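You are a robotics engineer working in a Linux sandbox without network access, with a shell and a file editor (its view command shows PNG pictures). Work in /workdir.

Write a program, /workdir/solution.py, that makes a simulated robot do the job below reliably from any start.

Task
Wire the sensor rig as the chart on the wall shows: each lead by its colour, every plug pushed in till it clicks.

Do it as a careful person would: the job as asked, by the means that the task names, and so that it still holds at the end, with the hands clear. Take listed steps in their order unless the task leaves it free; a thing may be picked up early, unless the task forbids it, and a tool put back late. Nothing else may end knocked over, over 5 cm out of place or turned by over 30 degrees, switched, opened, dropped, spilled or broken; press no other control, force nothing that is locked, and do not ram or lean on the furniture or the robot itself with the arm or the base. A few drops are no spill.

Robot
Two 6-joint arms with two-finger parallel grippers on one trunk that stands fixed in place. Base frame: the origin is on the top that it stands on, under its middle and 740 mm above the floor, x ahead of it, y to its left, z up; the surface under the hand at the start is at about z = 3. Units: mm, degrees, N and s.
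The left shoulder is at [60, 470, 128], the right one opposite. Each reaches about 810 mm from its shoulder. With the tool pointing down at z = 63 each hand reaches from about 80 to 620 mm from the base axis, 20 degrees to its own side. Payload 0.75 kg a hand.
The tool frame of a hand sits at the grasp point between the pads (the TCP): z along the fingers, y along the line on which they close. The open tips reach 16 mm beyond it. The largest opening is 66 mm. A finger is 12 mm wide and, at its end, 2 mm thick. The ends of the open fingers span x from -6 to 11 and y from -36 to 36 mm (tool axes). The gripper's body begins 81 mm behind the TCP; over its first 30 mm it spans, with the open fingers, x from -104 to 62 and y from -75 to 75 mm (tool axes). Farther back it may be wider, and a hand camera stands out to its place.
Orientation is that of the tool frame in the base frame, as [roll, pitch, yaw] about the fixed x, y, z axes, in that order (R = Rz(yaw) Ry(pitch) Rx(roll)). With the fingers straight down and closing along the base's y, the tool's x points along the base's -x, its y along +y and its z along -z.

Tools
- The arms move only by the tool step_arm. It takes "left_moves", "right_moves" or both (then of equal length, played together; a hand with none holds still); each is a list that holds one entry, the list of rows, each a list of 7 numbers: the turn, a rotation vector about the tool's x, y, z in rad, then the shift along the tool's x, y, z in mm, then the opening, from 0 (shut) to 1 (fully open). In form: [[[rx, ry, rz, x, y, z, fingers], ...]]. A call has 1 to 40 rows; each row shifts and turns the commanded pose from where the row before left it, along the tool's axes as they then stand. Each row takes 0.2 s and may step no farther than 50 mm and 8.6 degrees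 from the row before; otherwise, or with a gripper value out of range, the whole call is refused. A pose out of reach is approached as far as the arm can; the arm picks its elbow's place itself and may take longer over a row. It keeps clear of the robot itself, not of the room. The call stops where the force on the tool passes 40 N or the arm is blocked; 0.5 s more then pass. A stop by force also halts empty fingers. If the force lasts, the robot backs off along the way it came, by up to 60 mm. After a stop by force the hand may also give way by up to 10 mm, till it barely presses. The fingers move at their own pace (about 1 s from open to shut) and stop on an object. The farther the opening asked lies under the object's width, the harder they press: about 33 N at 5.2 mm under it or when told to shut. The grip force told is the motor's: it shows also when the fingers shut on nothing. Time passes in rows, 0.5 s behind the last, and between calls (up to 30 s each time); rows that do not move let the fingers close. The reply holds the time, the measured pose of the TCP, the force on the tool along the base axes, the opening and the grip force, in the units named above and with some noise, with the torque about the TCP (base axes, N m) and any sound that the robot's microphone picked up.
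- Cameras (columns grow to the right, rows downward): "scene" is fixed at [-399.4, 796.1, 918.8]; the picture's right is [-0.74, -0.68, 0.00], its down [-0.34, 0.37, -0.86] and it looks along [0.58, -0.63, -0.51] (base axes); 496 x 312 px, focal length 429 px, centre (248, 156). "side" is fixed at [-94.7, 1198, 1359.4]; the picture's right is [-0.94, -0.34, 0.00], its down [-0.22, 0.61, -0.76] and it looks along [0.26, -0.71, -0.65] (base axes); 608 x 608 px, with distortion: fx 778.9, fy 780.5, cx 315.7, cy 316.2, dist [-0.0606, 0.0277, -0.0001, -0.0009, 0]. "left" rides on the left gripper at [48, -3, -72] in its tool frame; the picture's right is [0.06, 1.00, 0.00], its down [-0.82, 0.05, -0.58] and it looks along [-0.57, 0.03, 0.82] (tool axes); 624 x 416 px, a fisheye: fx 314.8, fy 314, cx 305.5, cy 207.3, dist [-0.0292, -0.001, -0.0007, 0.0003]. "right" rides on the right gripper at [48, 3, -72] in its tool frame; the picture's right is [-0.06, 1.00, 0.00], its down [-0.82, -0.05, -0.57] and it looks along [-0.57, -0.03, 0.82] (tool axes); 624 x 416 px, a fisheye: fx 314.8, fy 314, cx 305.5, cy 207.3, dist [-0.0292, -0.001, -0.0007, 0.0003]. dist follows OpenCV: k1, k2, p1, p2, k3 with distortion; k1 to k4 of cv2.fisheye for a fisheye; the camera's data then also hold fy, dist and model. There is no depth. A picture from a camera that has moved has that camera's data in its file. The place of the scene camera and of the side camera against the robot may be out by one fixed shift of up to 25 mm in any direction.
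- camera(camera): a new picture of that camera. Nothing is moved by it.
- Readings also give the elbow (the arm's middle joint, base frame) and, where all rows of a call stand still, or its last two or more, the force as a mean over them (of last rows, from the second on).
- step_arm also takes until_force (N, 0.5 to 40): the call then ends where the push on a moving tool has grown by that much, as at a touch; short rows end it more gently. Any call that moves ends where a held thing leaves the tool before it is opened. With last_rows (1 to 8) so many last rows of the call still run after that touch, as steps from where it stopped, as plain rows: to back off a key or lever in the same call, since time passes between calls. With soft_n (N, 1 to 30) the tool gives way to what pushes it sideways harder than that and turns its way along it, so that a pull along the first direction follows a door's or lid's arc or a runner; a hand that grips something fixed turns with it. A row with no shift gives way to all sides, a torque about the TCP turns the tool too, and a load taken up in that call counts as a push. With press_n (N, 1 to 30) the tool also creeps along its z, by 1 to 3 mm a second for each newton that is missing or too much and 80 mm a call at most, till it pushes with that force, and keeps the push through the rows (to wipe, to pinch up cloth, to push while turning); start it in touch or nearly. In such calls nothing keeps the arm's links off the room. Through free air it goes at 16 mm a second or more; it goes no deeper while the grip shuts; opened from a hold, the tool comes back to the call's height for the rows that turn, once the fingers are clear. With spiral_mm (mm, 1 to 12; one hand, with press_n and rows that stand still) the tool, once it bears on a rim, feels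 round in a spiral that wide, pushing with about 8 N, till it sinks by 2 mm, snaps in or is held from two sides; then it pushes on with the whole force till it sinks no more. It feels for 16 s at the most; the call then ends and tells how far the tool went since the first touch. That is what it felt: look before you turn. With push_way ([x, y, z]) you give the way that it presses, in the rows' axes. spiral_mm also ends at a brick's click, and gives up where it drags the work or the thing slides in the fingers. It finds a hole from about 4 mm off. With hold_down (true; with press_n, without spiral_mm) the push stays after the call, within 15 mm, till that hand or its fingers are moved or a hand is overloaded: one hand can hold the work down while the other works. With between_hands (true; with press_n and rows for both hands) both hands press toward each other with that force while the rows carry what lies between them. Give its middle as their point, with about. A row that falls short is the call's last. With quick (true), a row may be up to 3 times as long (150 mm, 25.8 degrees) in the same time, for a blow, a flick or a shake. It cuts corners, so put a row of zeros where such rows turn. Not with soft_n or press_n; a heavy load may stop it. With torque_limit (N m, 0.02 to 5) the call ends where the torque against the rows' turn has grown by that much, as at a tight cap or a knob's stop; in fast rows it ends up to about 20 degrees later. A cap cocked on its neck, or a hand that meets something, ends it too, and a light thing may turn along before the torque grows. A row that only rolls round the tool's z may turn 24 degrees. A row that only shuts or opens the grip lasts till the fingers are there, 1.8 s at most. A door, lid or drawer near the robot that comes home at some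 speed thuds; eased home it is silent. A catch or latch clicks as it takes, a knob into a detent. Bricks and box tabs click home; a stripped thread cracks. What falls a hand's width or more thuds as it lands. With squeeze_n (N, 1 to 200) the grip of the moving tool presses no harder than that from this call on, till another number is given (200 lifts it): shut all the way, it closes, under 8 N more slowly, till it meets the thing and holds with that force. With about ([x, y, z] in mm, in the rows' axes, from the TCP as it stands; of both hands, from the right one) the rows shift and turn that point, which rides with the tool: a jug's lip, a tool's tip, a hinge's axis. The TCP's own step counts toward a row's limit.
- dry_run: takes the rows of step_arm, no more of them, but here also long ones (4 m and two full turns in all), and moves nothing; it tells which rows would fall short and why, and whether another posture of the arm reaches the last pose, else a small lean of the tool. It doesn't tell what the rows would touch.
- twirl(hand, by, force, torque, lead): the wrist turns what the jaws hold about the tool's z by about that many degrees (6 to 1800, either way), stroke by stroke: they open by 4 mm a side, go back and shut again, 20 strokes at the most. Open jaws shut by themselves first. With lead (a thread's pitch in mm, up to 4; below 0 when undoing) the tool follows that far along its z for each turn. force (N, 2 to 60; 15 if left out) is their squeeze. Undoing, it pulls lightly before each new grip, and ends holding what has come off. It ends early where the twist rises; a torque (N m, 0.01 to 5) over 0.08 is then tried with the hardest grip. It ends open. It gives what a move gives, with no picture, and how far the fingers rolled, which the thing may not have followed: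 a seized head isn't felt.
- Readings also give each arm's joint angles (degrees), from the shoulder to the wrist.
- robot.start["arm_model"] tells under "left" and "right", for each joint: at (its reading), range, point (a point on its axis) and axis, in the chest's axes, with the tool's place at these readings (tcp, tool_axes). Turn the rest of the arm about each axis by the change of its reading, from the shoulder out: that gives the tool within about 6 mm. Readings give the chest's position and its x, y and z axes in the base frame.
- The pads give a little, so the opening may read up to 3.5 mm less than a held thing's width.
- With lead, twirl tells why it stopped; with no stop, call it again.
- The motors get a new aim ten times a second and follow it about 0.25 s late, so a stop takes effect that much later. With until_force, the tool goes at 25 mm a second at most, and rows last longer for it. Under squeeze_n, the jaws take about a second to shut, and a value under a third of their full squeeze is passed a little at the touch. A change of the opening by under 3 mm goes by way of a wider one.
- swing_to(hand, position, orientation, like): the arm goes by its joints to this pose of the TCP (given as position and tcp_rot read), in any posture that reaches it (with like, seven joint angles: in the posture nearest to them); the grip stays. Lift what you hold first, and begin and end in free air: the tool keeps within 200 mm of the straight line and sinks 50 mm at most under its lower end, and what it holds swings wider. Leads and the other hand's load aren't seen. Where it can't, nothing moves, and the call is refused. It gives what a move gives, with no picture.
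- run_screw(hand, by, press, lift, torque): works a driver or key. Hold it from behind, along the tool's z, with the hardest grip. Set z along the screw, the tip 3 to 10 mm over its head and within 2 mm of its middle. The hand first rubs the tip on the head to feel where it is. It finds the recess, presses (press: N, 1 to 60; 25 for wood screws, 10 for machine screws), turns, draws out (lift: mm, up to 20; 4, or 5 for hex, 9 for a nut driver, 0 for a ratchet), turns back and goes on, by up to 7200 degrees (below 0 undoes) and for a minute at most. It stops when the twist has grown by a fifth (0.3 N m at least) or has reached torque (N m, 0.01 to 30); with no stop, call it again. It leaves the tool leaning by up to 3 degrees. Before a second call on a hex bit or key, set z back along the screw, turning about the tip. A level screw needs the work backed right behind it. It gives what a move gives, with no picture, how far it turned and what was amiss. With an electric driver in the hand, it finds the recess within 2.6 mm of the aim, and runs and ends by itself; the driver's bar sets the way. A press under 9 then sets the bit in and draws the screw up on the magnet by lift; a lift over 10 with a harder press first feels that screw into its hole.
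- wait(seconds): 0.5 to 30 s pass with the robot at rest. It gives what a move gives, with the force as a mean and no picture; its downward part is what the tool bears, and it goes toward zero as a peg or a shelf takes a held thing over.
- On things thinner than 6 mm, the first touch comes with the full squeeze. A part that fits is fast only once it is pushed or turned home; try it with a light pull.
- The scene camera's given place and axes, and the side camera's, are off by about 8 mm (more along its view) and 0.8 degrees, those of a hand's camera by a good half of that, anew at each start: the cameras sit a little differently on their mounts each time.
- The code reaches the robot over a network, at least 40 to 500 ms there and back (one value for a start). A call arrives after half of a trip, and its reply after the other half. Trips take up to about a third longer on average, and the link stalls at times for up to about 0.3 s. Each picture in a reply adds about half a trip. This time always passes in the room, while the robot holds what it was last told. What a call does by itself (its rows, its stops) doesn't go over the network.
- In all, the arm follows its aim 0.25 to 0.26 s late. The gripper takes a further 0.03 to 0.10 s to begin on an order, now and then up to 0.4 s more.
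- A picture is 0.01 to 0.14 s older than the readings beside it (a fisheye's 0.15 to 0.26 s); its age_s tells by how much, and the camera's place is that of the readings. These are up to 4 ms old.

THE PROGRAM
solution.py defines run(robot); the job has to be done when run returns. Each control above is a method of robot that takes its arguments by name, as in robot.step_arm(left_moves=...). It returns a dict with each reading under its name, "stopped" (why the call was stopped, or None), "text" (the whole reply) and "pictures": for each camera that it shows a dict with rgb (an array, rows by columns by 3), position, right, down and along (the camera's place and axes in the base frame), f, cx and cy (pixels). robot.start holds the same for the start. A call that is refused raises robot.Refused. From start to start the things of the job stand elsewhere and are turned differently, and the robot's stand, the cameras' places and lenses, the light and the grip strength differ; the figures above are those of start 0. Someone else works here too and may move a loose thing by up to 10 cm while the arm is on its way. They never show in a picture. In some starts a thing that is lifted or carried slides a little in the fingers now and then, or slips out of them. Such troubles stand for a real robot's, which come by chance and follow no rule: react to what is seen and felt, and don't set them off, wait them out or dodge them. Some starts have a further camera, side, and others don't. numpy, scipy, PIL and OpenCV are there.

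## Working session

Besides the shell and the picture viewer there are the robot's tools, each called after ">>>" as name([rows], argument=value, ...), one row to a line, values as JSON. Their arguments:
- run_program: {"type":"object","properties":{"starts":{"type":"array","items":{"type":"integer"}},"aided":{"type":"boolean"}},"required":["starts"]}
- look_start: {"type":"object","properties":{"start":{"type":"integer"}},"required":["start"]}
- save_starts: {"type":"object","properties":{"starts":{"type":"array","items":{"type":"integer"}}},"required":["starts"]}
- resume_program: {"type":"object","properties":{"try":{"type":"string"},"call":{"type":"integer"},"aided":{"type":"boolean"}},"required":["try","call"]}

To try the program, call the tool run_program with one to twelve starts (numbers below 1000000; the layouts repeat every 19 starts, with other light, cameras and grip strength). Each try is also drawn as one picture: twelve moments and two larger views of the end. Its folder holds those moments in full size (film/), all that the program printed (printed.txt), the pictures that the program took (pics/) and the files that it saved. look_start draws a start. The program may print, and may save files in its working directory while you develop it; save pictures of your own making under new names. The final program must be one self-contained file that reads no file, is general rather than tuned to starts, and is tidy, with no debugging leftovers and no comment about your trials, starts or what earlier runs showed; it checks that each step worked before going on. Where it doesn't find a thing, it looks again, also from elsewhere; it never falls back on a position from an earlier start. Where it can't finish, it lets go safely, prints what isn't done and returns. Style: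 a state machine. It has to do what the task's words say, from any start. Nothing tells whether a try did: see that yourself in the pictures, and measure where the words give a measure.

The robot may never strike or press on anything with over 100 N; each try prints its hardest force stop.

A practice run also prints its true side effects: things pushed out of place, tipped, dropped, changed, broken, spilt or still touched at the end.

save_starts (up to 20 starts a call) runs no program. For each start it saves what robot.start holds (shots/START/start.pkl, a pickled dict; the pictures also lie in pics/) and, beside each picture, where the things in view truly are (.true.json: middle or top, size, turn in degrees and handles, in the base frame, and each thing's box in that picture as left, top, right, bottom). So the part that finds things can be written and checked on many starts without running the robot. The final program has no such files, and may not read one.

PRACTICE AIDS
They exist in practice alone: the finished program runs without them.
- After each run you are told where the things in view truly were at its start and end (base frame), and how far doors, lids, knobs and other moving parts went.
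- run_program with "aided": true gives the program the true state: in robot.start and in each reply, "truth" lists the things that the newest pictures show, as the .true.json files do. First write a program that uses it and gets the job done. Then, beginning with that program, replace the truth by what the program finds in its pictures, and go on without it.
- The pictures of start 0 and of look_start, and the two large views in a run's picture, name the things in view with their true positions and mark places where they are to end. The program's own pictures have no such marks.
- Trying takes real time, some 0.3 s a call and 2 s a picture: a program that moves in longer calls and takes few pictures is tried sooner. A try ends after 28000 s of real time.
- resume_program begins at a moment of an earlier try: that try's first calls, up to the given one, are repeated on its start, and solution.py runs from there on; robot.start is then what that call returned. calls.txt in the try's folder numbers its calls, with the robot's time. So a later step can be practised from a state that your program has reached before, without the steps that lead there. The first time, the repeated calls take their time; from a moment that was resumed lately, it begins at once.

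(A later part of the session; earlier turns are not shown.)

```bash
cd /workdir && ls src tmp | head -120 && wc -l src/*.py solution.py && cat tmp/build.sh
```

```text
src:
10_geometry.py
20_calibration.py
30_rig.py
35_chart.py
40_plugs.py
50_arm.py
60_planning.py
70_job.py

tmp:
a.png
a1.png
base.py
build.sh
d0.pkl
d4.pkl
d7.pkl
debug.py
exp_common.py
faults.py
geo.py
kin.py
m.py
m_right0.png
m_right1.png
m_scene0.png
m_scene1.png
m_side0.png
m_side1.png
mont.py
mount.py
o1
o2
p.sh
plug0.py
rig0.py
s.py
sight.pkl
sol_019.py
src_v17
src_v23
src_v27
sub.py
t1.py
t10.py
t11.py
t12.py
t13.py
t14.py
t15.py
t16.py
t17.py
t18.py
t19.py
t2.py
t20.py
t21.py
t22.py
t23.py
t24.py
t25.py
t26.py
t27.py
t28.py
t29.py
t3.py
t30.py
t31.py
t32.py
t33.py
t34.py
t35.py
t36.py
t37.py
t38.py
t39.py
t4.py
t40.py
t5.py
t6.py
t7.py
t8.py
t9.py
   289 src/10_geometry.py
   222 src/20_calibration.py
   176 src/30_rig.py
   105 src/35_chart.py
   259 src/40_plugs.py
   171 src/50_arm.py
   265 src/60_planning.py
   466 src/70_job.py
  2029 solution.py
  3982 total
cd /workdir
if [ "$1" = final ]; then cat src/[1-7]*.py > solution.py; else cat src/[1-7]*.py tmp/debug.py > solution.py; fi
python3 -m pyflakes solution.py 2>/dev/null | head; python3 -c "import ast;ast.parse(open('solution.py').read())"
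```

```bash
cd /workdir && cat src/7*.py
```

```text
# ---------------------------------------------------------------- the job

def viewpoints(*rows):
    return [Pose(np.array(row[:3], float), attitude(row[3] * DEG, row[4] * DEG)) for row in rows]


# Poses of the hand as x, y, z, yaw and pitch; those for searching and parking are in the base frame.
SEARCH_VIEWS = viewpoints((290, -200, 240, 0, 38), (250, -120, 260, 0, 42), (290, -300, 240, 0, 38),
                          (340, -200, 220, 0, 30), (280, -20, 260, 10, 38))
PARKING = dict(zip(("right", "left"), viewpoints((300, -420, 260, 0, 0), (300, 360, 260, 0, 0))))
CALIBRATION_VIEWS = {
    "right": viewpoints((-190, 0, 230, 0, 5), (-170, -120, 150, 20, 25), (-90, -20, 100, 0, 32),
                        (-110, 110, 130, 10, 32)),
    "left": viewpoints((-190, 190, 210, -25, 30), (-190, 220, 190, -20, 12), (-110, 250, 130, -20, 30),
                       (-90, 200, 105, 0, 32))}
CHART_VIEWS = viewpoints((-235, 20, 245, 0, 43), (-200, -40, 260, 0, 48), (-200, 70, 260, 0, 48),
                         (-270, 20, 270, 0, 45), (-170, 0, 200, 0, 38))
OVERVIEWS = viewpoints((-215, 95, 215, 0, 14), (-215, -95, 215, 0, 12), (-290, -120, 200, 0, 8), (-290, 100, 200, 0, 8),
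                       (-150, 170, 160, 10, 20), (-210, 220, 220, 20, 15), (-140, 0, 160, 0, 15),
                       (-150, -170, 160, -10, 20), (-230, -240, 220, -20, 5))
INSPECTION_VIEWS = viewpoints((-95, 200, 135, 0, 24), (-90, 45, 135, 0, 20), (-90, -45, 135, 0, 20),
                              (-90, -195, 135, 0, 20), (-110, -150, 150, 0, 28), (-110, 0, 150, 0, 28),
                              (-110, 160, 150, 10, 28))
SOCKET_NAMES = ("the far left device", "the near left device", "hub port 1", "hub port 2", "hub port 3", "hub port 4",
                "the near right device", "the far right device")
MOST_SETBACKS = 25


class Job:
    """Each state is a method that returns the next one; a Setback leads to the state recover."""

    def __init__(self, robot):
        self.troubles = (Setback, robot.Refused, np.linalg.LinAlgError)
        self.calibration = Calibration(robot.start)
        self.arms = [Arm(robot, side, self.calibration) for side in ("right", "left")]
        self.wiring = {}            # the chart's colour for each socket
        self.filled = set()         # sockets with their plug in
        self.latched = set()        # those of them that clicked
        self.loose = set()          # those of them whose plug is not all the way in
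        self.unsure = False         # whether the sockets need a new look
        self.pressed = Counter()    # how often each socket's plug was pressed home
        self.pulled = set()         # colours just drawn out by the lead
        self.tried = []             # colour and place of each plug gone for
        self.setbacks = 0
        self.overviews, self.close_views = [], []

        self.plug = self.socket = self.grasp = None
        self.ways = []              # ways to get the fingers round the plug
        self.retries = 0            # earlier goes at this plug where it lies
        self.misses = 0             # failed goes at the socket with this grip
        self.hold = None            # the plug's pose in the tool frame
        self.draped = False         # whether another lead lies on the held plug
        self.axes = None            # the plug's axes for the push
        self.bias = np.zeros(3)     # how far the last picture put the nose from the readings

    def run(self):
        state = self.find_rig
        while state:
            try:
                state = state()
            except self.troubles as setback:
                print(f"{state.__name__}: {setback}")
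                self.setbacks += 1
                if state == self.recover:
                    self.hold = None
                state = self.recover if self.setbacks < MOST_SETBACKS + 5 else None
        left_open = [name for socket, name in enumerate(SOCKET_NAMES) if socket not in self.filled - self.loose]
        print("Not plugged in: " + ", ".join(left_open) if left_open else "The rig is wired as the chart shows.")

    # ---- helpers

    @property
    def ready_arms(self):
        return [arm for arm in self.arms if arm.calibrated]

    def rise(self):
        pose = self.arm.pose
        if pose.p[2] < 130:
            self.arm.move(pose.shifted((140 - pose.p[2]) * Z - 15 * X))

    def park(self, arm):
        arm.opening = 1.0
        arm.move(self.calibration.base @ PARKING[arm.side])

    def take_turn(self, arm):
        if arm is not self.arm:
            self.rise()
            self.park(self.arm)
            self.arm = arm

    def look_from(self, pose, match=0):
        """A picture from a pose, or from as near it as the arm reaches with ease."""
        arm = self.arm
        inward = unit((self.calibration.base.apply(arm.chain.points[0]) - pose.p) * (X + Y))
        nearer = (pose.shifted(distance * inward) for distance in range(0, 100, 8))
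        self.rise()
        arm.opening = 1.0
        arm.move(next((option for option in nearer if arm.strain(option) < 0.7), pose))
        return arm.look(self.filled, match)

    def calibrate(self, views):
        """Learns how the arm and its camera differ from their readings."""
        arm, mount = self.arm, None
        for pose in CALIBRATION_VIEWS[arm.side]:
            views.append(self.look_from(pose, match=3 if sum(view.located for view in views) < 2 else 2))
            if not mount and len(views) >= 3:
                mount = measure_mount(views, self.calibration.mounts[arm.side])
                if mount:
                    self.calibration.add_mount(arm.side, *mount)
        arm.calibrated = mount is not None and sum(view.located for view in views) >= 3
        if not arm.calibrated:
            raise Setback(f"the {arm.side} arm could not be calibrated")

    def look_for_plugs(self, wanted):
        """Looks from one place after another till all wanted plugs are seen well, else adds doubtful ones."""
        plugs, self.overviews = [], []
        for pose in OVERVIEWS:
            view = self.look_from(pose)
            self.overviews.append(view)
            for plug in find_plugs(view, wanted, self.filled):
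                plug.clutter = clutter(view, plug.pose)
                plugs = distinct(plugs + [plug])
            missing = wanted - Counter(plug.colour for plug in plugs if plug.merit > SURE)
            if not missing and (len(wanted) == 1 or len(self.overviews) >= 4):
                break
        return [plug for plug in plugs if plug.merit > SURE or missing[plug.colour]]

    def doubt(self, plug):
        """What speaks against going for this plug now."""
        return 12 * plug.clutter + 4 * self.attempts(plug) + 3 * (plug.merit < SURE)

    def attempts(self, plug):
        return sum(colour == plug.colour and np.linalg.norm(place - plug.pose.p) < 30 for colour, place in self.tried)

    def choose(self, plug, socket):
        """Makes this the task in hand; tells whether there is a grasp for it."""
        self.plug, self.socket, self.hold, self.misses = plug, socket, None, 0
        self.grasp = plan_grasp(self.ready_arms, plug, socket, self.filled - {socket})
        return self.grasp is not None

    def follow(self, view):
        """Measures the chosen plug anew in a close view; tells whether it shows there."""
        self.close_views.append(view)
        plug = follow_plug(view, self.plug, self.filled)
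        self.plug = plug or self.plug
        return plug is not None

    def measure_hold(self):
        """Finds the plug in the fingers; gives how far the picture puts its nose from the readings."""
        arm = self.arm
        if not arm.holding:
            raise Setback("the plug has left the fingers")
        view = arm.look(self.filled, hold=self.hold)
        plug = find_held(view, self.plug.colour, self.hold)
        if plug:
            self.hold = view.tool.inverse() @ plug.pose
        else:
            self.misses += 1
        self.draped = is_draped(view, self.plug.colour, view.tool @ self.hold)
        return (view.tool @ self.hold).apply(NOSE_REACH * X) - self.nose()

    def nose(self):
        return (self.arm.pose @ self.hold).apply(NOSE_REACH * X)

    def goal(self, distance):
        """The tool's pose that puts the nose so far in front of the socket."""
        return (plug_at_socket(self.socket, distance, self.axes) @ self.hold.inverse()).shifted(-self.bias)

    def entry(self):
        """Where the nose is from the socket's mouth."""
        return self.nose() + self.bias - SOCKETS[self.socket]

    def draw_clear(self):
        """Draws the held plug back from the rig and lifts it."""
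        pose, nose = self.arm.pose, self.nose()
        back = pose.shifted(-max(0, nose[0] + 52) * X)
        if nose[2] < 30:
            back = back.shifted(10 * Z)
        self.arm.move(back, back.shifted(max(0, CARRY_Z - (back @ self.hold).p[2]) * Z), stride=15)

    def lower(self, tool, back=0):
        """Comes down to a pose, or so far behind it and then slides up to it."""
        arm, backward = self.arm, backward_of(tool)
        landing = tool.shifted(back * backward)
        arm.move(landing.shifted(45 * Z), landing.shifted(26 * Z), stride=8)
        for height, gain in ((20, 1), (14, 0.6), (8, 0.5), (3.5, 0.5)):
            arm.edge(landing.shifted(height * Z), gain)
        for distance in range(back - 6, -1, -6):
            arm.edge(tool.shifted(distance * backward + 3 * Z))
        arm.edge(tool)

    def grip(self):
        self.arm.set_gap(0)
        if not self.arm.holding:
            raise Setback(f"the fingers closed to {self.arm.gap} mm, which is not a plug's width")
        self.hold = centred(self.arm.pose.inverse() @ self.plug.pose)

    # ---- states

    def find_rig(self):
        """Looks for the row of sockets from one place after another, and calibrates the right arm on it."""
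        left = self.arms[1]
        self.calibration.assume_rig(*RIG_GUESS)
        if self.calibration.base.inverse().apply(left.pose.p)[1] < 300:
            self.park(left)
        for pose in SEARCH_VIEWS:
            view = self.look_from(self.calibration.base @ pose, match=6)
            if view.located:
                self.calibrate([view])
                return self.read_chart
        raise Setback("the rig was not found")

    def read_chart(self):
        """Looks at the chart and the labels till each socket's colour is beyond doubt."""
        chart = Chart()
        for pose in CHART_VIEWS:
            view = self.look_from(pose)
            if view.located:
                chart.add(view)
            self.wiring = chart.wiring()
            if self.wiring:
                return self.prepare_left_arm
        raise Setback("the chart could not be read")

    def prepare_left_arm(self):
        """Calibrates the left arm while the sockets are still empty and can serve as marks."""
        self.take_turn(self.arms[1])
        self.calibrate([])
        return self.survey

    def survey(self):
        """Looks over the loose plugs and chooses the next one, its socket and its grasp."""
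        self.take_turn(self.arms[0])
        wanted = Counter(colour for socket, colour in self.wiring.items() if socket not in self.filled)
        if not wanted or self.unsure or any(arm.popped for arm in self.arms):
            return self.inspect
        plugs = self.look_for_plugs(wanted)
        crossings = set().union(*(find_crossings(view, wanted) for view in self.overviews))
        tasks = order_tasks(plugs, self.wiring, self.filled, crossings)
        if not tasks:
            self.unsure = True
            raise Setback("no loose plug was found")
        number, socket = min(tasks, key=lambda task: tasks[task] + self.doubt(plugs[task[0]]))
        plug = plugs[number]
        self.retries = self.attempts(plug)
        self.tried.append((plug.colour, plug.pose.p))
        return self.approach if self.choose(plug, socket) else self.pull_out

    def pull_out(self):
        """Draws a plug that is hemmed in into the open by its lead."""
        self.pulled.add(self.plug.colour)
        over = Pose(self.plug.point(-PLUG_TAIL) + (-75, 0, 135), attitude(0, 15 * DEG))
        self.take_turn(min(self.ready_arms, key=lambda arm: arm.strain(over) + ARM_COST[arm.side]))
        self.close_views = []
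        for aside in (40, -40):
            self.follow(self.look_from(over.shifted(aside * Y)))
        anchors = [socket for socket in self.filled if self.wiring[socket] == self.plug.colour]
        arm, tool, shift = plan_pull(self.ready_arms, self.plug, self.close_views, self.filled, anchors)
        self.take_turn(arm)
        arm.opening = PINCH_GAP / FULL_GAP
        arm.move(tool.shifted(80 * Z))
        self.lower(tool)
        arm.set_gap(0)
        if not 1.2 < arm.gap < 6:
            raise Setback(f"the fingers closed to {arm.gap} mm, which is not a lead's width")
        arm.move(arm.pose.shifted(shift + 4 * Z), stride=6)
        self.setbacks += 1
        return self.let_go

    def approach(self):
        """Hovers over the plug, makes sure that it still lies there and measures it closely."""
        arm = self.grasp.arm
        self.take_turn(arm)
        self.close_views = []
        arm.opening = GRASP_GAP / FULL_GAP
        arm.move(plan_side_view(arm, grasp_pose(self.plug.pose, self.grasp.hold()), self.filled, (-1) ** self.retries))
        self.follow(arm.look(self.filled))
        if not self.choose(self.plug, self.socket) or self.grasp.arm is not arm:
            raise Setback("the plug cannot be taken as it lies")
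        tool = grasp_pose(self.plug.pose, self.grasp.hold())
        arm.move(tool.shifted(70 * Z), tool.shifted(46 * Z))
        if not self.follow(arm.look(self.filled)) and self.retries < 2:
            raise Setback("the plug is not where it was seen")
        self.ways = ways_in(self.grasp, self.plug, self.close_views, self.filled)
        hemmed_in = not self.ways or self.ways[0].back or self.retries >= 2 or is_overhung(self.close_views, self.plug)
        return self.pull_out if hemmed_in and self.plug.colour not in self.pulled else self.take

    def take(self):
        """Closes the fingers on the plug and lifts it, going in and out under any lead that crosses it."""
        arm = self.arm
        self.pulled.discard(self.plug.colour)
        if not self.ways:
            raise Setback("there is no room for the fingers")
        tool, gap, back = self.ways[self.retries // 2 * 3 % len(self.ways)]
        arm.opening = gap / FULL_GAP
        self.lower(tool, back)
        self.grip()
        if back:
            arm.move(arm.pose.shifted((back + 20) * backward_of(tool) + 8 * Z), stride=10)
        self.draw_clear()
        self.measure_hold()
        return self.line_up

    def line_up(self):
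        """Brings the plug's nose to the mouth of the socket."""
        arm = self.arm
        _, self.axes = plan_insertion(arm, self.hold, self.socket, self.filled)
        if self.axes is None or self.draped or self.misses >= 4:
            return self.lay_down
        self.bias = np.zeros(3)
        over = self.goal(58)
        arm.move(over.shifted((CARRY_Z - SOCKETS[self.socket, 2]) * Z), self.goal(45))
        arm.move(self.goal(33).shifted(-2 * Z), stride=5)
        arm.edge(self.goal(29).shifted(-2 * Z), 1)
        for distance in (25, 24, 23):
            arm.edge(self.goal(distance).shifted(-2 * Z))
            if self.entry()[2] < 1.5:
                break
        before = self.nose()
        self.bias = self.measure_hold()
        if self.draped or np.linalg.norm(self.nose() - before) > 3 or np.linalg.norm(self.bias) > 1.5:
            self.misses += 1
            self.draw_clear()
            return self.line_up
        for distance in (19, 15, 11, 8, 5, 3):
            arm.edge(self.goal(distance))
        for distance in (2.5, 2, 1.5):
            if np.linalg.norm(self.entry()[1:]) > 1:
                arm.edge(self.goal(distance))
        return self.push

    def push(self):
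        """Pushes harder and harder along the socket's axis till the plug clicks.

        A plug that sticks half way in is left there, to be pressed home with a new grip.
        """
        arm = self.arm
        arm.clicked = False
        with noted("push"):
            arm.edge(self.goal(0))
            arm.edge(self.goal(-2.5), 0.3)
            for force in np.arange(3, 34, 2.5):
                depth = self.entry()[0]
                if arm.clicked or arm.force[0] < -33 or force > 8 and depth < 1.5:
                    break
                arm.lean(force * X, 0.4 * arm.pose.step_to(self.goal(-depth)))
        depth = self.entry()[0]
        arm.relax()
        if arm.clicked:
            return self.release
        print(f"push: no click with the nose {depth:.0f} mm in")
        if depth > 5:
            self.setbacks += 1
            self.unsure = True
            return self.release
        self.misses += 1
        self.draw_clear()
        self.measure_hold()
        return self.line_up

    def release(self):
        """Leaves the plug in its socket and lifts the open fingers off it."""
        self.filled.add(self.socket)
        if self.arm.clicked:
            self.latched.add(self.socket)
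        self.hold = None
        self.arm.set_gap(GRASP_GAP)
        self.arm.move(self.arm.pose.shifted(45 * self.axes[:, 2] - 10 * X), stride=20)
        return self.survey

    def lay_down(self):
        """Lays the held plug on the mat, to take it anew."""
        tool = plan_lay_down(self.arm, self.hold, self.socket, self.filled, self.overviews)
        if tool is None:
            raise Setback("there is no place to lay the plug down")
        self.arm.move(tool.shifted((CARRY_Z - LYING_Z) * Z))
        self.lower(tool)
        self.hold = None
        self.setbacks += 1
        return self.let_go

    def inspect(self):
        """Checks in close pictures which sockets have their plug, and whether it is all the way in."""
        self.unsure = False
        for arm in self.arms:
            arm.popped = False
        seen = defaultdict(list)
        for pose in INSPECTION_VIEWS:
            near = [socket for socket in self.wiring if abs(SOCKETS[socket, 1] - pose.p[1]) < 100]
            if all(any(plug.fit > 0.85 for plug in seen[socket]) for socket in near):
                continue
            view = self.look_from(pose)
            for socket in near:
                plug = find_in_socket(view, self.wiring[socket], socket)
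                seen[socket] += [plug] if plug else []
        self.filled = {socket for socket in seen if seen[socket]}
        proud = {socket: np.average([-SEATED_RIM - plug.pose.p[0] for plug in seen[socket]],
                                    weights=[(plug.fit - 0.5) ** 2 for plug in seen[socket]]) for socket in self.filled}
        self.latched &= self.filled
        self.loose = {socket for socket in proud if proud[socket] > 2.5
                      or self.pressed[socket] < 2 and (proud[socket] > 1.2 or socket not in self.latched)}
        for socket in sorted(self.loose, key=lambda socket: self.pressed[socket]):
            plug = Plug(self.wiring[socket], Pose(SOCKETS[socket] - (SEATED_RIM + proud[socket]) * X, np.eye(3)))
            if self.pressed[socket] < 4 and self.choose(plug, socket):
                return self.press_home
        return self.finish if len(self.filled) == len(self.wiring) else self.survey

    def press_home(self):
        """Takes hold of a plug that stands proud and pushes it home; one that will not latch is drawn out again."""
        arm = self.grasp.arm
        self.take_turn(arm)
        self.pressed[self.socket] += 1
        tool = grasp_pose(self.plug.pose, self.grasp.hold())
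        arm.opening = GRASP_GAP / FULL_GAP
        arm.move(tool.shifted(70 * Z), tool.shifted(46 * Z))
        arm.look(self.filled)
        self.lower(tool)
        self.grip()
        if self.pressed[self.socket] > 2 and self.socket not in self.latched:
            self.filled.remove(self.socket)
            del self.pressed[self.socket]
            self.draw_clear()
            return self.lay_down
        self.hold, arm.clicked = None, False
        with noted("press_home"):
            for force in np.arange(5, 33, 3.0):
                if force > 20 and (arm.clicked or self.socket in self.latched) or arm.force[0] < -33:
                    break
                arm.lean(force * X, np.zeros(6))
        arm.relax()
        self.axes = turn(self.grasp.roll * X)
        return self.release

    def recover(self):
        """Gets the hand free, keeping a plug that it holds well."""
        arm = self.arm
        arm.relax()
        arm.send([], 4)
        if arm.holding and self.hold is not None:
            self.misses += 1
            self.draw_clear()
            return self.line_up if self.misses < 6 and self.setbacks < MOST_SETBACKS else self.let_go
        self.unsure |= self.hold is not None
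        return self.let_go

    def let_go(self):
        """Sets down what the fingers hold, opens them and lifts the hand."""
        arm, hold, self.hold = self.arm, self.hold, None
        if arm.holding and hold is not None:
            arm.move(arm.pose.shifted((LYING_Z + 4 - (arm.pose @ hold).p[2]) * Z), stride=12)
        if arm.opening == 0:
            arm.set_gap(GRASP_GAP)
        self.rise()
        if self.setbacks >= MOST_SETBACKS:
            return self.finish
        return self.survey if self.wiring else self.find_rig

    def finish(self):
        """Takes the hand clear of the work."""
        self.rise()
        self.park(self.arm)


def run(robot):
    Job(robot).run()
```

>>> run_program(starts=[380011,950017,106,108,25])

```text
start 380011: the program ran to its end; ended at 1149 s after 713 calls; force stops 0; side effects: none; picture: runs/029_start380011/film.png
truly, at the start (base frame, mm): yellow lead middle [171.0, -214.0, 6.0]; yellow plug middle [260.0, -116.0, 11.0], turned -63.0 degrees; yellow plug middle [281.0, -184.0, 11.0], turned -45.0 degrees; blue lead middle [275.0, -62.0, 6.0]; blue plug middle [382.0, -1.0, 11.0], turned -75.0 degrees; blue plug middle [404.0, -82.0, 11.0], turned -75.0 degrees; orange lead middle [284.0, -365.0, 8.0]; orange plug middle [409.0, -368.0, 11.0], turned -108.0 degrees; orange plug middle [383.0, -448.0, 11.0], turned -112.0 degrees; green lead middle [257.0, -280.0, 9.0]; green plug middle [377.0, -225.0, 11.0], turned -83.0 degrees; green plug middle [374.0, -307.0, 11.0], turned -81.0 degrees; black loupe middle [210.0, 410.0, 20.0], turned -90.0 degrees; red caddy middle [400.0, 290.0, 15.0], turned -90.0 degrees; orange oilstone middle [200.0, 338.0, 13.0], turned 0.0 degrees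; marking blue tin middle [210.0, 255.0, 16.0], turned -90.0 degrees
truly, at the end (base frame, mm): yellow lead middle [385.0, -99.0, 32.0]; yellow plug middle [461.0, 39.0, 53.0], turned -87.0 degrees; yellow plug middle [461.0, -178.0, 54.0], turned -85.0 degrees; blue lead middle [356.0, -54.0, 35.0]; blue plug middle [460.0, -50.0, 54.0], turned -89.0 degrees; blue plug middle [461.0, -131.0, 53.0], turned -92.0 degrees; orange lead middle [364.0, -288.0, 32.0]; orange plug middle [460.0, -268.0, 53.0], turned 91.0 degrees; orange plug middle [461.0, -349.0, 53.0], turned 88.0 degrees; green lead middle [374.0, -293.0, 36.0]; green plug middle [460.0, -223.0, 54.0], turned -89.0 degrees; green plug middle [460.0, -439.0, 53.0], turned -92.0 degrees; black loupe middle [210.0, 410.0, 20.0], turned -90.0 degrees; orange oilstone middle [200.0, 338.0, 13.0], turned 0.0 degrees; red caddy middle [400.0, 290.0, 15.0], turned -90.0 degrees; marking blue tin middle [210.0, 255.0, 16.0], turned -90.0 degrees
push: stopped in row 4 (right hand): the arm was blocked; the commanded pose is now the measured one
approach: the plug is not where it was seen
take: the fingers closed to 0.1 mm, which is not a plug's width
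pull_out: there is no room to take the plug or its lead
approach: the plug is not where it was seen
pull_out: there is no room to take the plug or its lead
approach: the plug is not where it was seen
take: the fingers closed to 0.1 mm, which is not a plug's width
The rig is wired as the chart shows.

start 950017: the program ran to its end; ended at 521 s after 402 calls; force stops 0; side effects: none; picture: runs/029_start950017/film.png
truly, at the start (base frame, mm): yellow lead middle [283.0, -77.0, 7.0]; yellow plug middle [412.0, -93.0, 11.0], turned -121.0 degrees; yellow plug middle [370.0, -163.0, 11.0], turned -119.0 degrees; blue lead middle [200.0, 21.0, 5.0]; blue plug middle [320.0, 61.0, 11.0], turned -91.0 degrees; blue plug middle [319.0, -23.0, 11.0], turned -91.0 degrees; orange lead middle [340.0, -364.0, 6.0]; orange plug middle [467.0, -375.0, 11.0], turned -114.0 degrees; orange plug middle [432.0, -451.0, 11.0], turned -114.0 degrees; green lead middle [326.0, -196.0, 6.0]; green plug middle [448.0, -228.0, 11.0], turned -124.0 degrees; green plug middle [401.0, -298.0, 11.0], turned -124.0 degrees; black loupe middle [260.0, 410.0, 20.0], turned -90.0 degrees; red caddy middle [450.0, 290.0, 15.0], turned -90.0 degrees; orange oilstone middle [250.0, 338.0, 13.0], turned 0.0 degrees; marking blue tin middle [260.0, 255.0, 16.0], turned -90.0 degrees
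truly, at the end (base frame, mm): yellow lead middle [405.0, -75.0, 31.0]; yellow plug middle [510.0, 39.0, 54.0], turned -88.0 degrees; yellow plug middle [510.0, -178.0, 54.0], turned -90.0 degrees; blue lead middle [395.0, -95.0, 31.0]; blue plug middle [511.0, -50.0, 54.0], turned -88.0 degrees; blue plug middle [511.0, -133.0, 54.0], turned -89.0 degrees; orange lead middle [395.0, -312.0, 30.0]; orange plug middle [511.0, -268.0, 53.0], turned -89.0 degrees; orange plug middle [511.0, -350.0, 54.0], turned -90.0 degrees; green lead middle [404.0, -331.0, 34.0]; green plug middle [510.0, -223.0, 54.0], turned -88.0 degrees; green plug middle [511.0, -440.0, 54.0], turned -91.0 degrees; black loupe middle [260.0, 410.0, 20.0], turned -90.0 degrees; orange oilstone middle [250.0, 338.0, 13.0], turned 0.0 degrees; marking blue tin middle [260.0, 255.0, 16.0], turned -90.0 degrees; small oiler middle [260.0, 180.0, 59.0], turned -90.0 degrees
push: stopped in row 3 (right hand): the arm was blocked; the commanded pose is now the measured one
The rig is wired as the chart shows.

start 106: the program ran to its end; ended at 1277 s after 929 calls; force stops 0; side effects: none; picture: runs/029_start106/film.png
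truly, at the start (base frame, mm): yellow lead middle [171.0, -213.0, 6.0]; yellow plug middle [260.0, -116.0, 11.0], turned -63.0 degrees; yellow plug middle [281.0, -184.0, 11.0], turned -45.0 degrees; blue lead middle [275.0, -62.0, 6.0]; blue plug middle [382.0, -1.0, 11.0], turned -75.0 degrees; blue plug middle [404.0, -82.0, 11.0], turned -75.0 degrees; orange lead middle [285.0, -364.0, 8.0]; orange plug middle [409.0, -368.0, 11.0], turned -108.0 degrees; orange plug middle [383.0, -448.0, 11.0], turned -112.0 degrees; green lead middle [257.0, -280.0, 9.0]; green plug middle [378.0, -225.0, 11.0], turned -83.0 degrees; green plug middle [374.0, -307.0, 11.0], turned -81.0 degrees; small oiler middle [210.0, 180.0, 59.0], turned -90.0 degrees; marking blue tin middle [210.0, 255.0, 16.0], turned -90.0 degrees; red caddy middle [400.0, 290.0, 15.0], turned -90.0 degrees; orange oilstone middle [200.0, 338.0, 13.0], turned 0.0 degrees
truly, at the end (base frame, mm): yellow lead middle [390.0, -102.0, 31.0]; yellow plug middle [461.0, 39.0, 53.0], turned -87.0 degrees; yellow plug middle [461.0, -178.0, 54.0], turned -85.0 degrees; blue lead middle [358.0, -54.0, 28.0]; blue plug middle [461.0, -50.0, 53.0], turned -89.0 degrees; blue plug middle [461.0, -133.0, 52.0], turned -90.0 degrees; orange lead middle [378.0, -271.0, 50.0]; orange plug middle [460.0, -267.0, 53.0], turned 89.0 degrees; orange plug middle [461.0, -350.0, 54.0], turned 90.0 degrees; green lead middle [376.0, -301.0, 47.0]; green plug middle [461.0, -222.0, 53.0], turned -91.0 degrees; green plug middle [461.0, -440.0, 52.0], turned -92.0 degrees; black loupe middle [210.0, 410.0, 20.0], turned -90.0 degrees; orange oilstone middle [200.0, 338.0, 13.0], turned 0.0 degrees; red caddy middle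 [400.0, 290.0, 15.0], turned -90.0 degrees; marking blue tin middle [210.0, 255.0, 16.0], turned -90.0 degrees
pull_out: there is no room to take the plug or its lead
approach: the plug is not where it was seen
pull_out: there is no room to take the plug or its lead
take: stopped in row 4 (right hand): the held thing left the tool; the commanded pose is now the measured one
approach: the plug is not where it was seen
pull_out: there is no room to take the plug or its lead
take: the fingers closed to 2.5 mm, which is not a plug's width
approach: the plug is not where it was seen
approach: the plug is not where it was seen
pull_out: there is no room to take the plug or its lead
approach: the plug is not where it was seen
pull_out: there is no room to take the plug or its lead
take: the fingers closed to 10.3 mm, which is not a plug's width
pull_out: there is no room to take the plug or its lead
The rig is wired as the chart shows.

start 108: the program ran to its end; ended at 671 s after 445 calls; force stops 0; side effects: none; picture: runs/029_start108/film.png
truly, at the start (base frame, mm): yellow lead middle [186.0, -108.0, 7.0]; yellow plug middle [305.0, -67.0, 11.0], turned -90.0 degrees; yellow plug middle [305.0, -150.0, 11.0], turned -90.0 degrees; blue lead middle [274.0, -57.0, 6.0]; blue plug middle [363.0, 33.0, 11.0], turned -64.0 degrees; blue plug middle [399.0, -43.0, 11.0], turned -64.0 degrees; orange lead middle [268.0, -394.0, 6.0]; orange plug middle [389.0, -355.0, 11.0], turned -91.0 degrees; orange plug middle [387.0, -439.0, 11.0], turned -91.0 degrees; green lead middle [204.0, -212.0, 6.0]; green plug middle [330.0, -215.0, 11.0], turned -111.0 degrees; green plug middle [300.0, -293.0, 11.0], turned -111.0 degrees; small oiler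 middle [210.0, 180.0, 59.0], turned -90.0 degrees; marking blue tin middle [210.0, 255.0, 16.0], turned -90.0 degrees; red caddy middle [400.0, 290.0, 15.0], turned -90.0 degrees; orange oilstone middle [200.0, 338.0, 13.0], turned 0.0 degrees
truly, at the end (base frame, mm): yellow lead middle [355.0, -69.0, 31.0]; yellow plug middle [461.0, 40.0, 53.0], turned -90.0 degrees; yellow plug middle [461.0, -177.0, 53.0], turned -90.0 degrees; blue lead middle [345.0, -92.0, 29.0]; blue plug middle [461.0, -50.0, 54.0], turned -89.0 degrees; blue plug middle [461.0, -133.0, 53.0], turned -89.0 degrees; orange lead middle [345.0, -309.0, 31.0]; orange plug middle [461.0, -267.0, 54.0], turned -90.0 degrees; orange plug middle [461.0, -350.0, 54.0], turned -90.0 degrees; green lead middle [354.0, -331.0, 37.0]; green plug middle [461.0, -223.0, 54.0], turned -89.0 degrees; green plug middle [461.0, -440.0, 54.0], turned -91.0 degrees; black loupe middle [210.0, 410.0, 20.0], turned -90.0 degrees; orange oilstone middle [200.0, 338.0, 13.0], turned 0.0 degrees; red caddy middle [400.0, 290.0, 15.0], turned -90.0 degrees; marking blue tin middle [210.0, 255.0, 16.0], turned -90.0 degrees
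pull_out: there is no room to take the plug or its lead
The rig is wired as the chart shows.

start 25: the program ran to its end; ended at 548 s after 418 calls; force stops 0; side effects: none; picture: runs/029_start25/film.png
truly, at the start (base frame, mm): yellow lead middle [168.0, -228.0, 6.0]; yellow plug middle [288.0, -186.0, 11.0], turned -90.0 degrees; yellow plug middle [288.0, -269.0, 11.0], turned -90.0 degrees; blue lead middle [288.0, -15.0, 6.0]; blue plug middle [412.0, -37.0, 11.0], turned -120.0 degrees; blue plug middle [371.0, -110.0, 11.0], turned -120.0 degrees; orange lead middle [285.0, -323.0, 7.0]; orange plug middle [401.0, -272.0, 11.0], turned -85.0 degrees; orange plug middle [408.0, -356.0, 11.0], turned -85.0 degrees; green lead middle [240.0, -265.0, 7.0]; green plug middle [361.0, -226.0, 11.0], turned -92.0 degrees; green plug middle [358.0, -311.0, 11.0], turned -92.0 degrees; small oiler middle [210.0, 180.0, 59.0], turned -90.0 degrees; marking blue tin middle [210.0, 255.0, 16.0], turned -90.0 degrees; red caddy middle [400.0, 290.0, 15.0], turned -90.0 degrees; orange oilstone middle [200.0, 338.0, 13.0], turned 0.0 degrees
truly, at the end (base frame, mm): yellow lead middle [354.0, -69.0, 35.0]; yellow plug middle [461.0, 40.0, 53.0], turned -89.0 degrees; yellow plug middle [460.0, -178.0, 54.0], turned -90.0 degrees; blue lead middle [345.0, -94.0, 29.0]; blue plug middle [461.0, -50.0, 53.0], turned -89.0 degrees; blue plug middle [461.0, -133.0, 53.0], turned -89.0 degrees; orange lead middle [345.0, -310.0, 31.0]; orange plug middle [461.0, -268.0, 54.0], turned -89.0 degrees; orange plug middle [461.0, -350.0, 54.0], turned -90.0 degrees; green lead middle [354.0, -331.0, 34.0]; green plug middle [461.0, -223.0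, 54.0], turned -88.0 degrees; green plug middle [461.0, -440.0, 54.0], turned -91.0 degrees; black loupe middle [210.0, 410.0, 20.0], turned -90.0 degrees; orange oilstone middle [200.0, 338.0, 13.0], turned 0.0 degrees; red caddy middle [400.0, 290.0, 15.0], turned -90.0 degrees; marking blue tin middle [210.0, 255.0, 16.0], turned -90.0 degrees
push: no click with the nose 1 mm in
The rig is wired as the chart shows.
```

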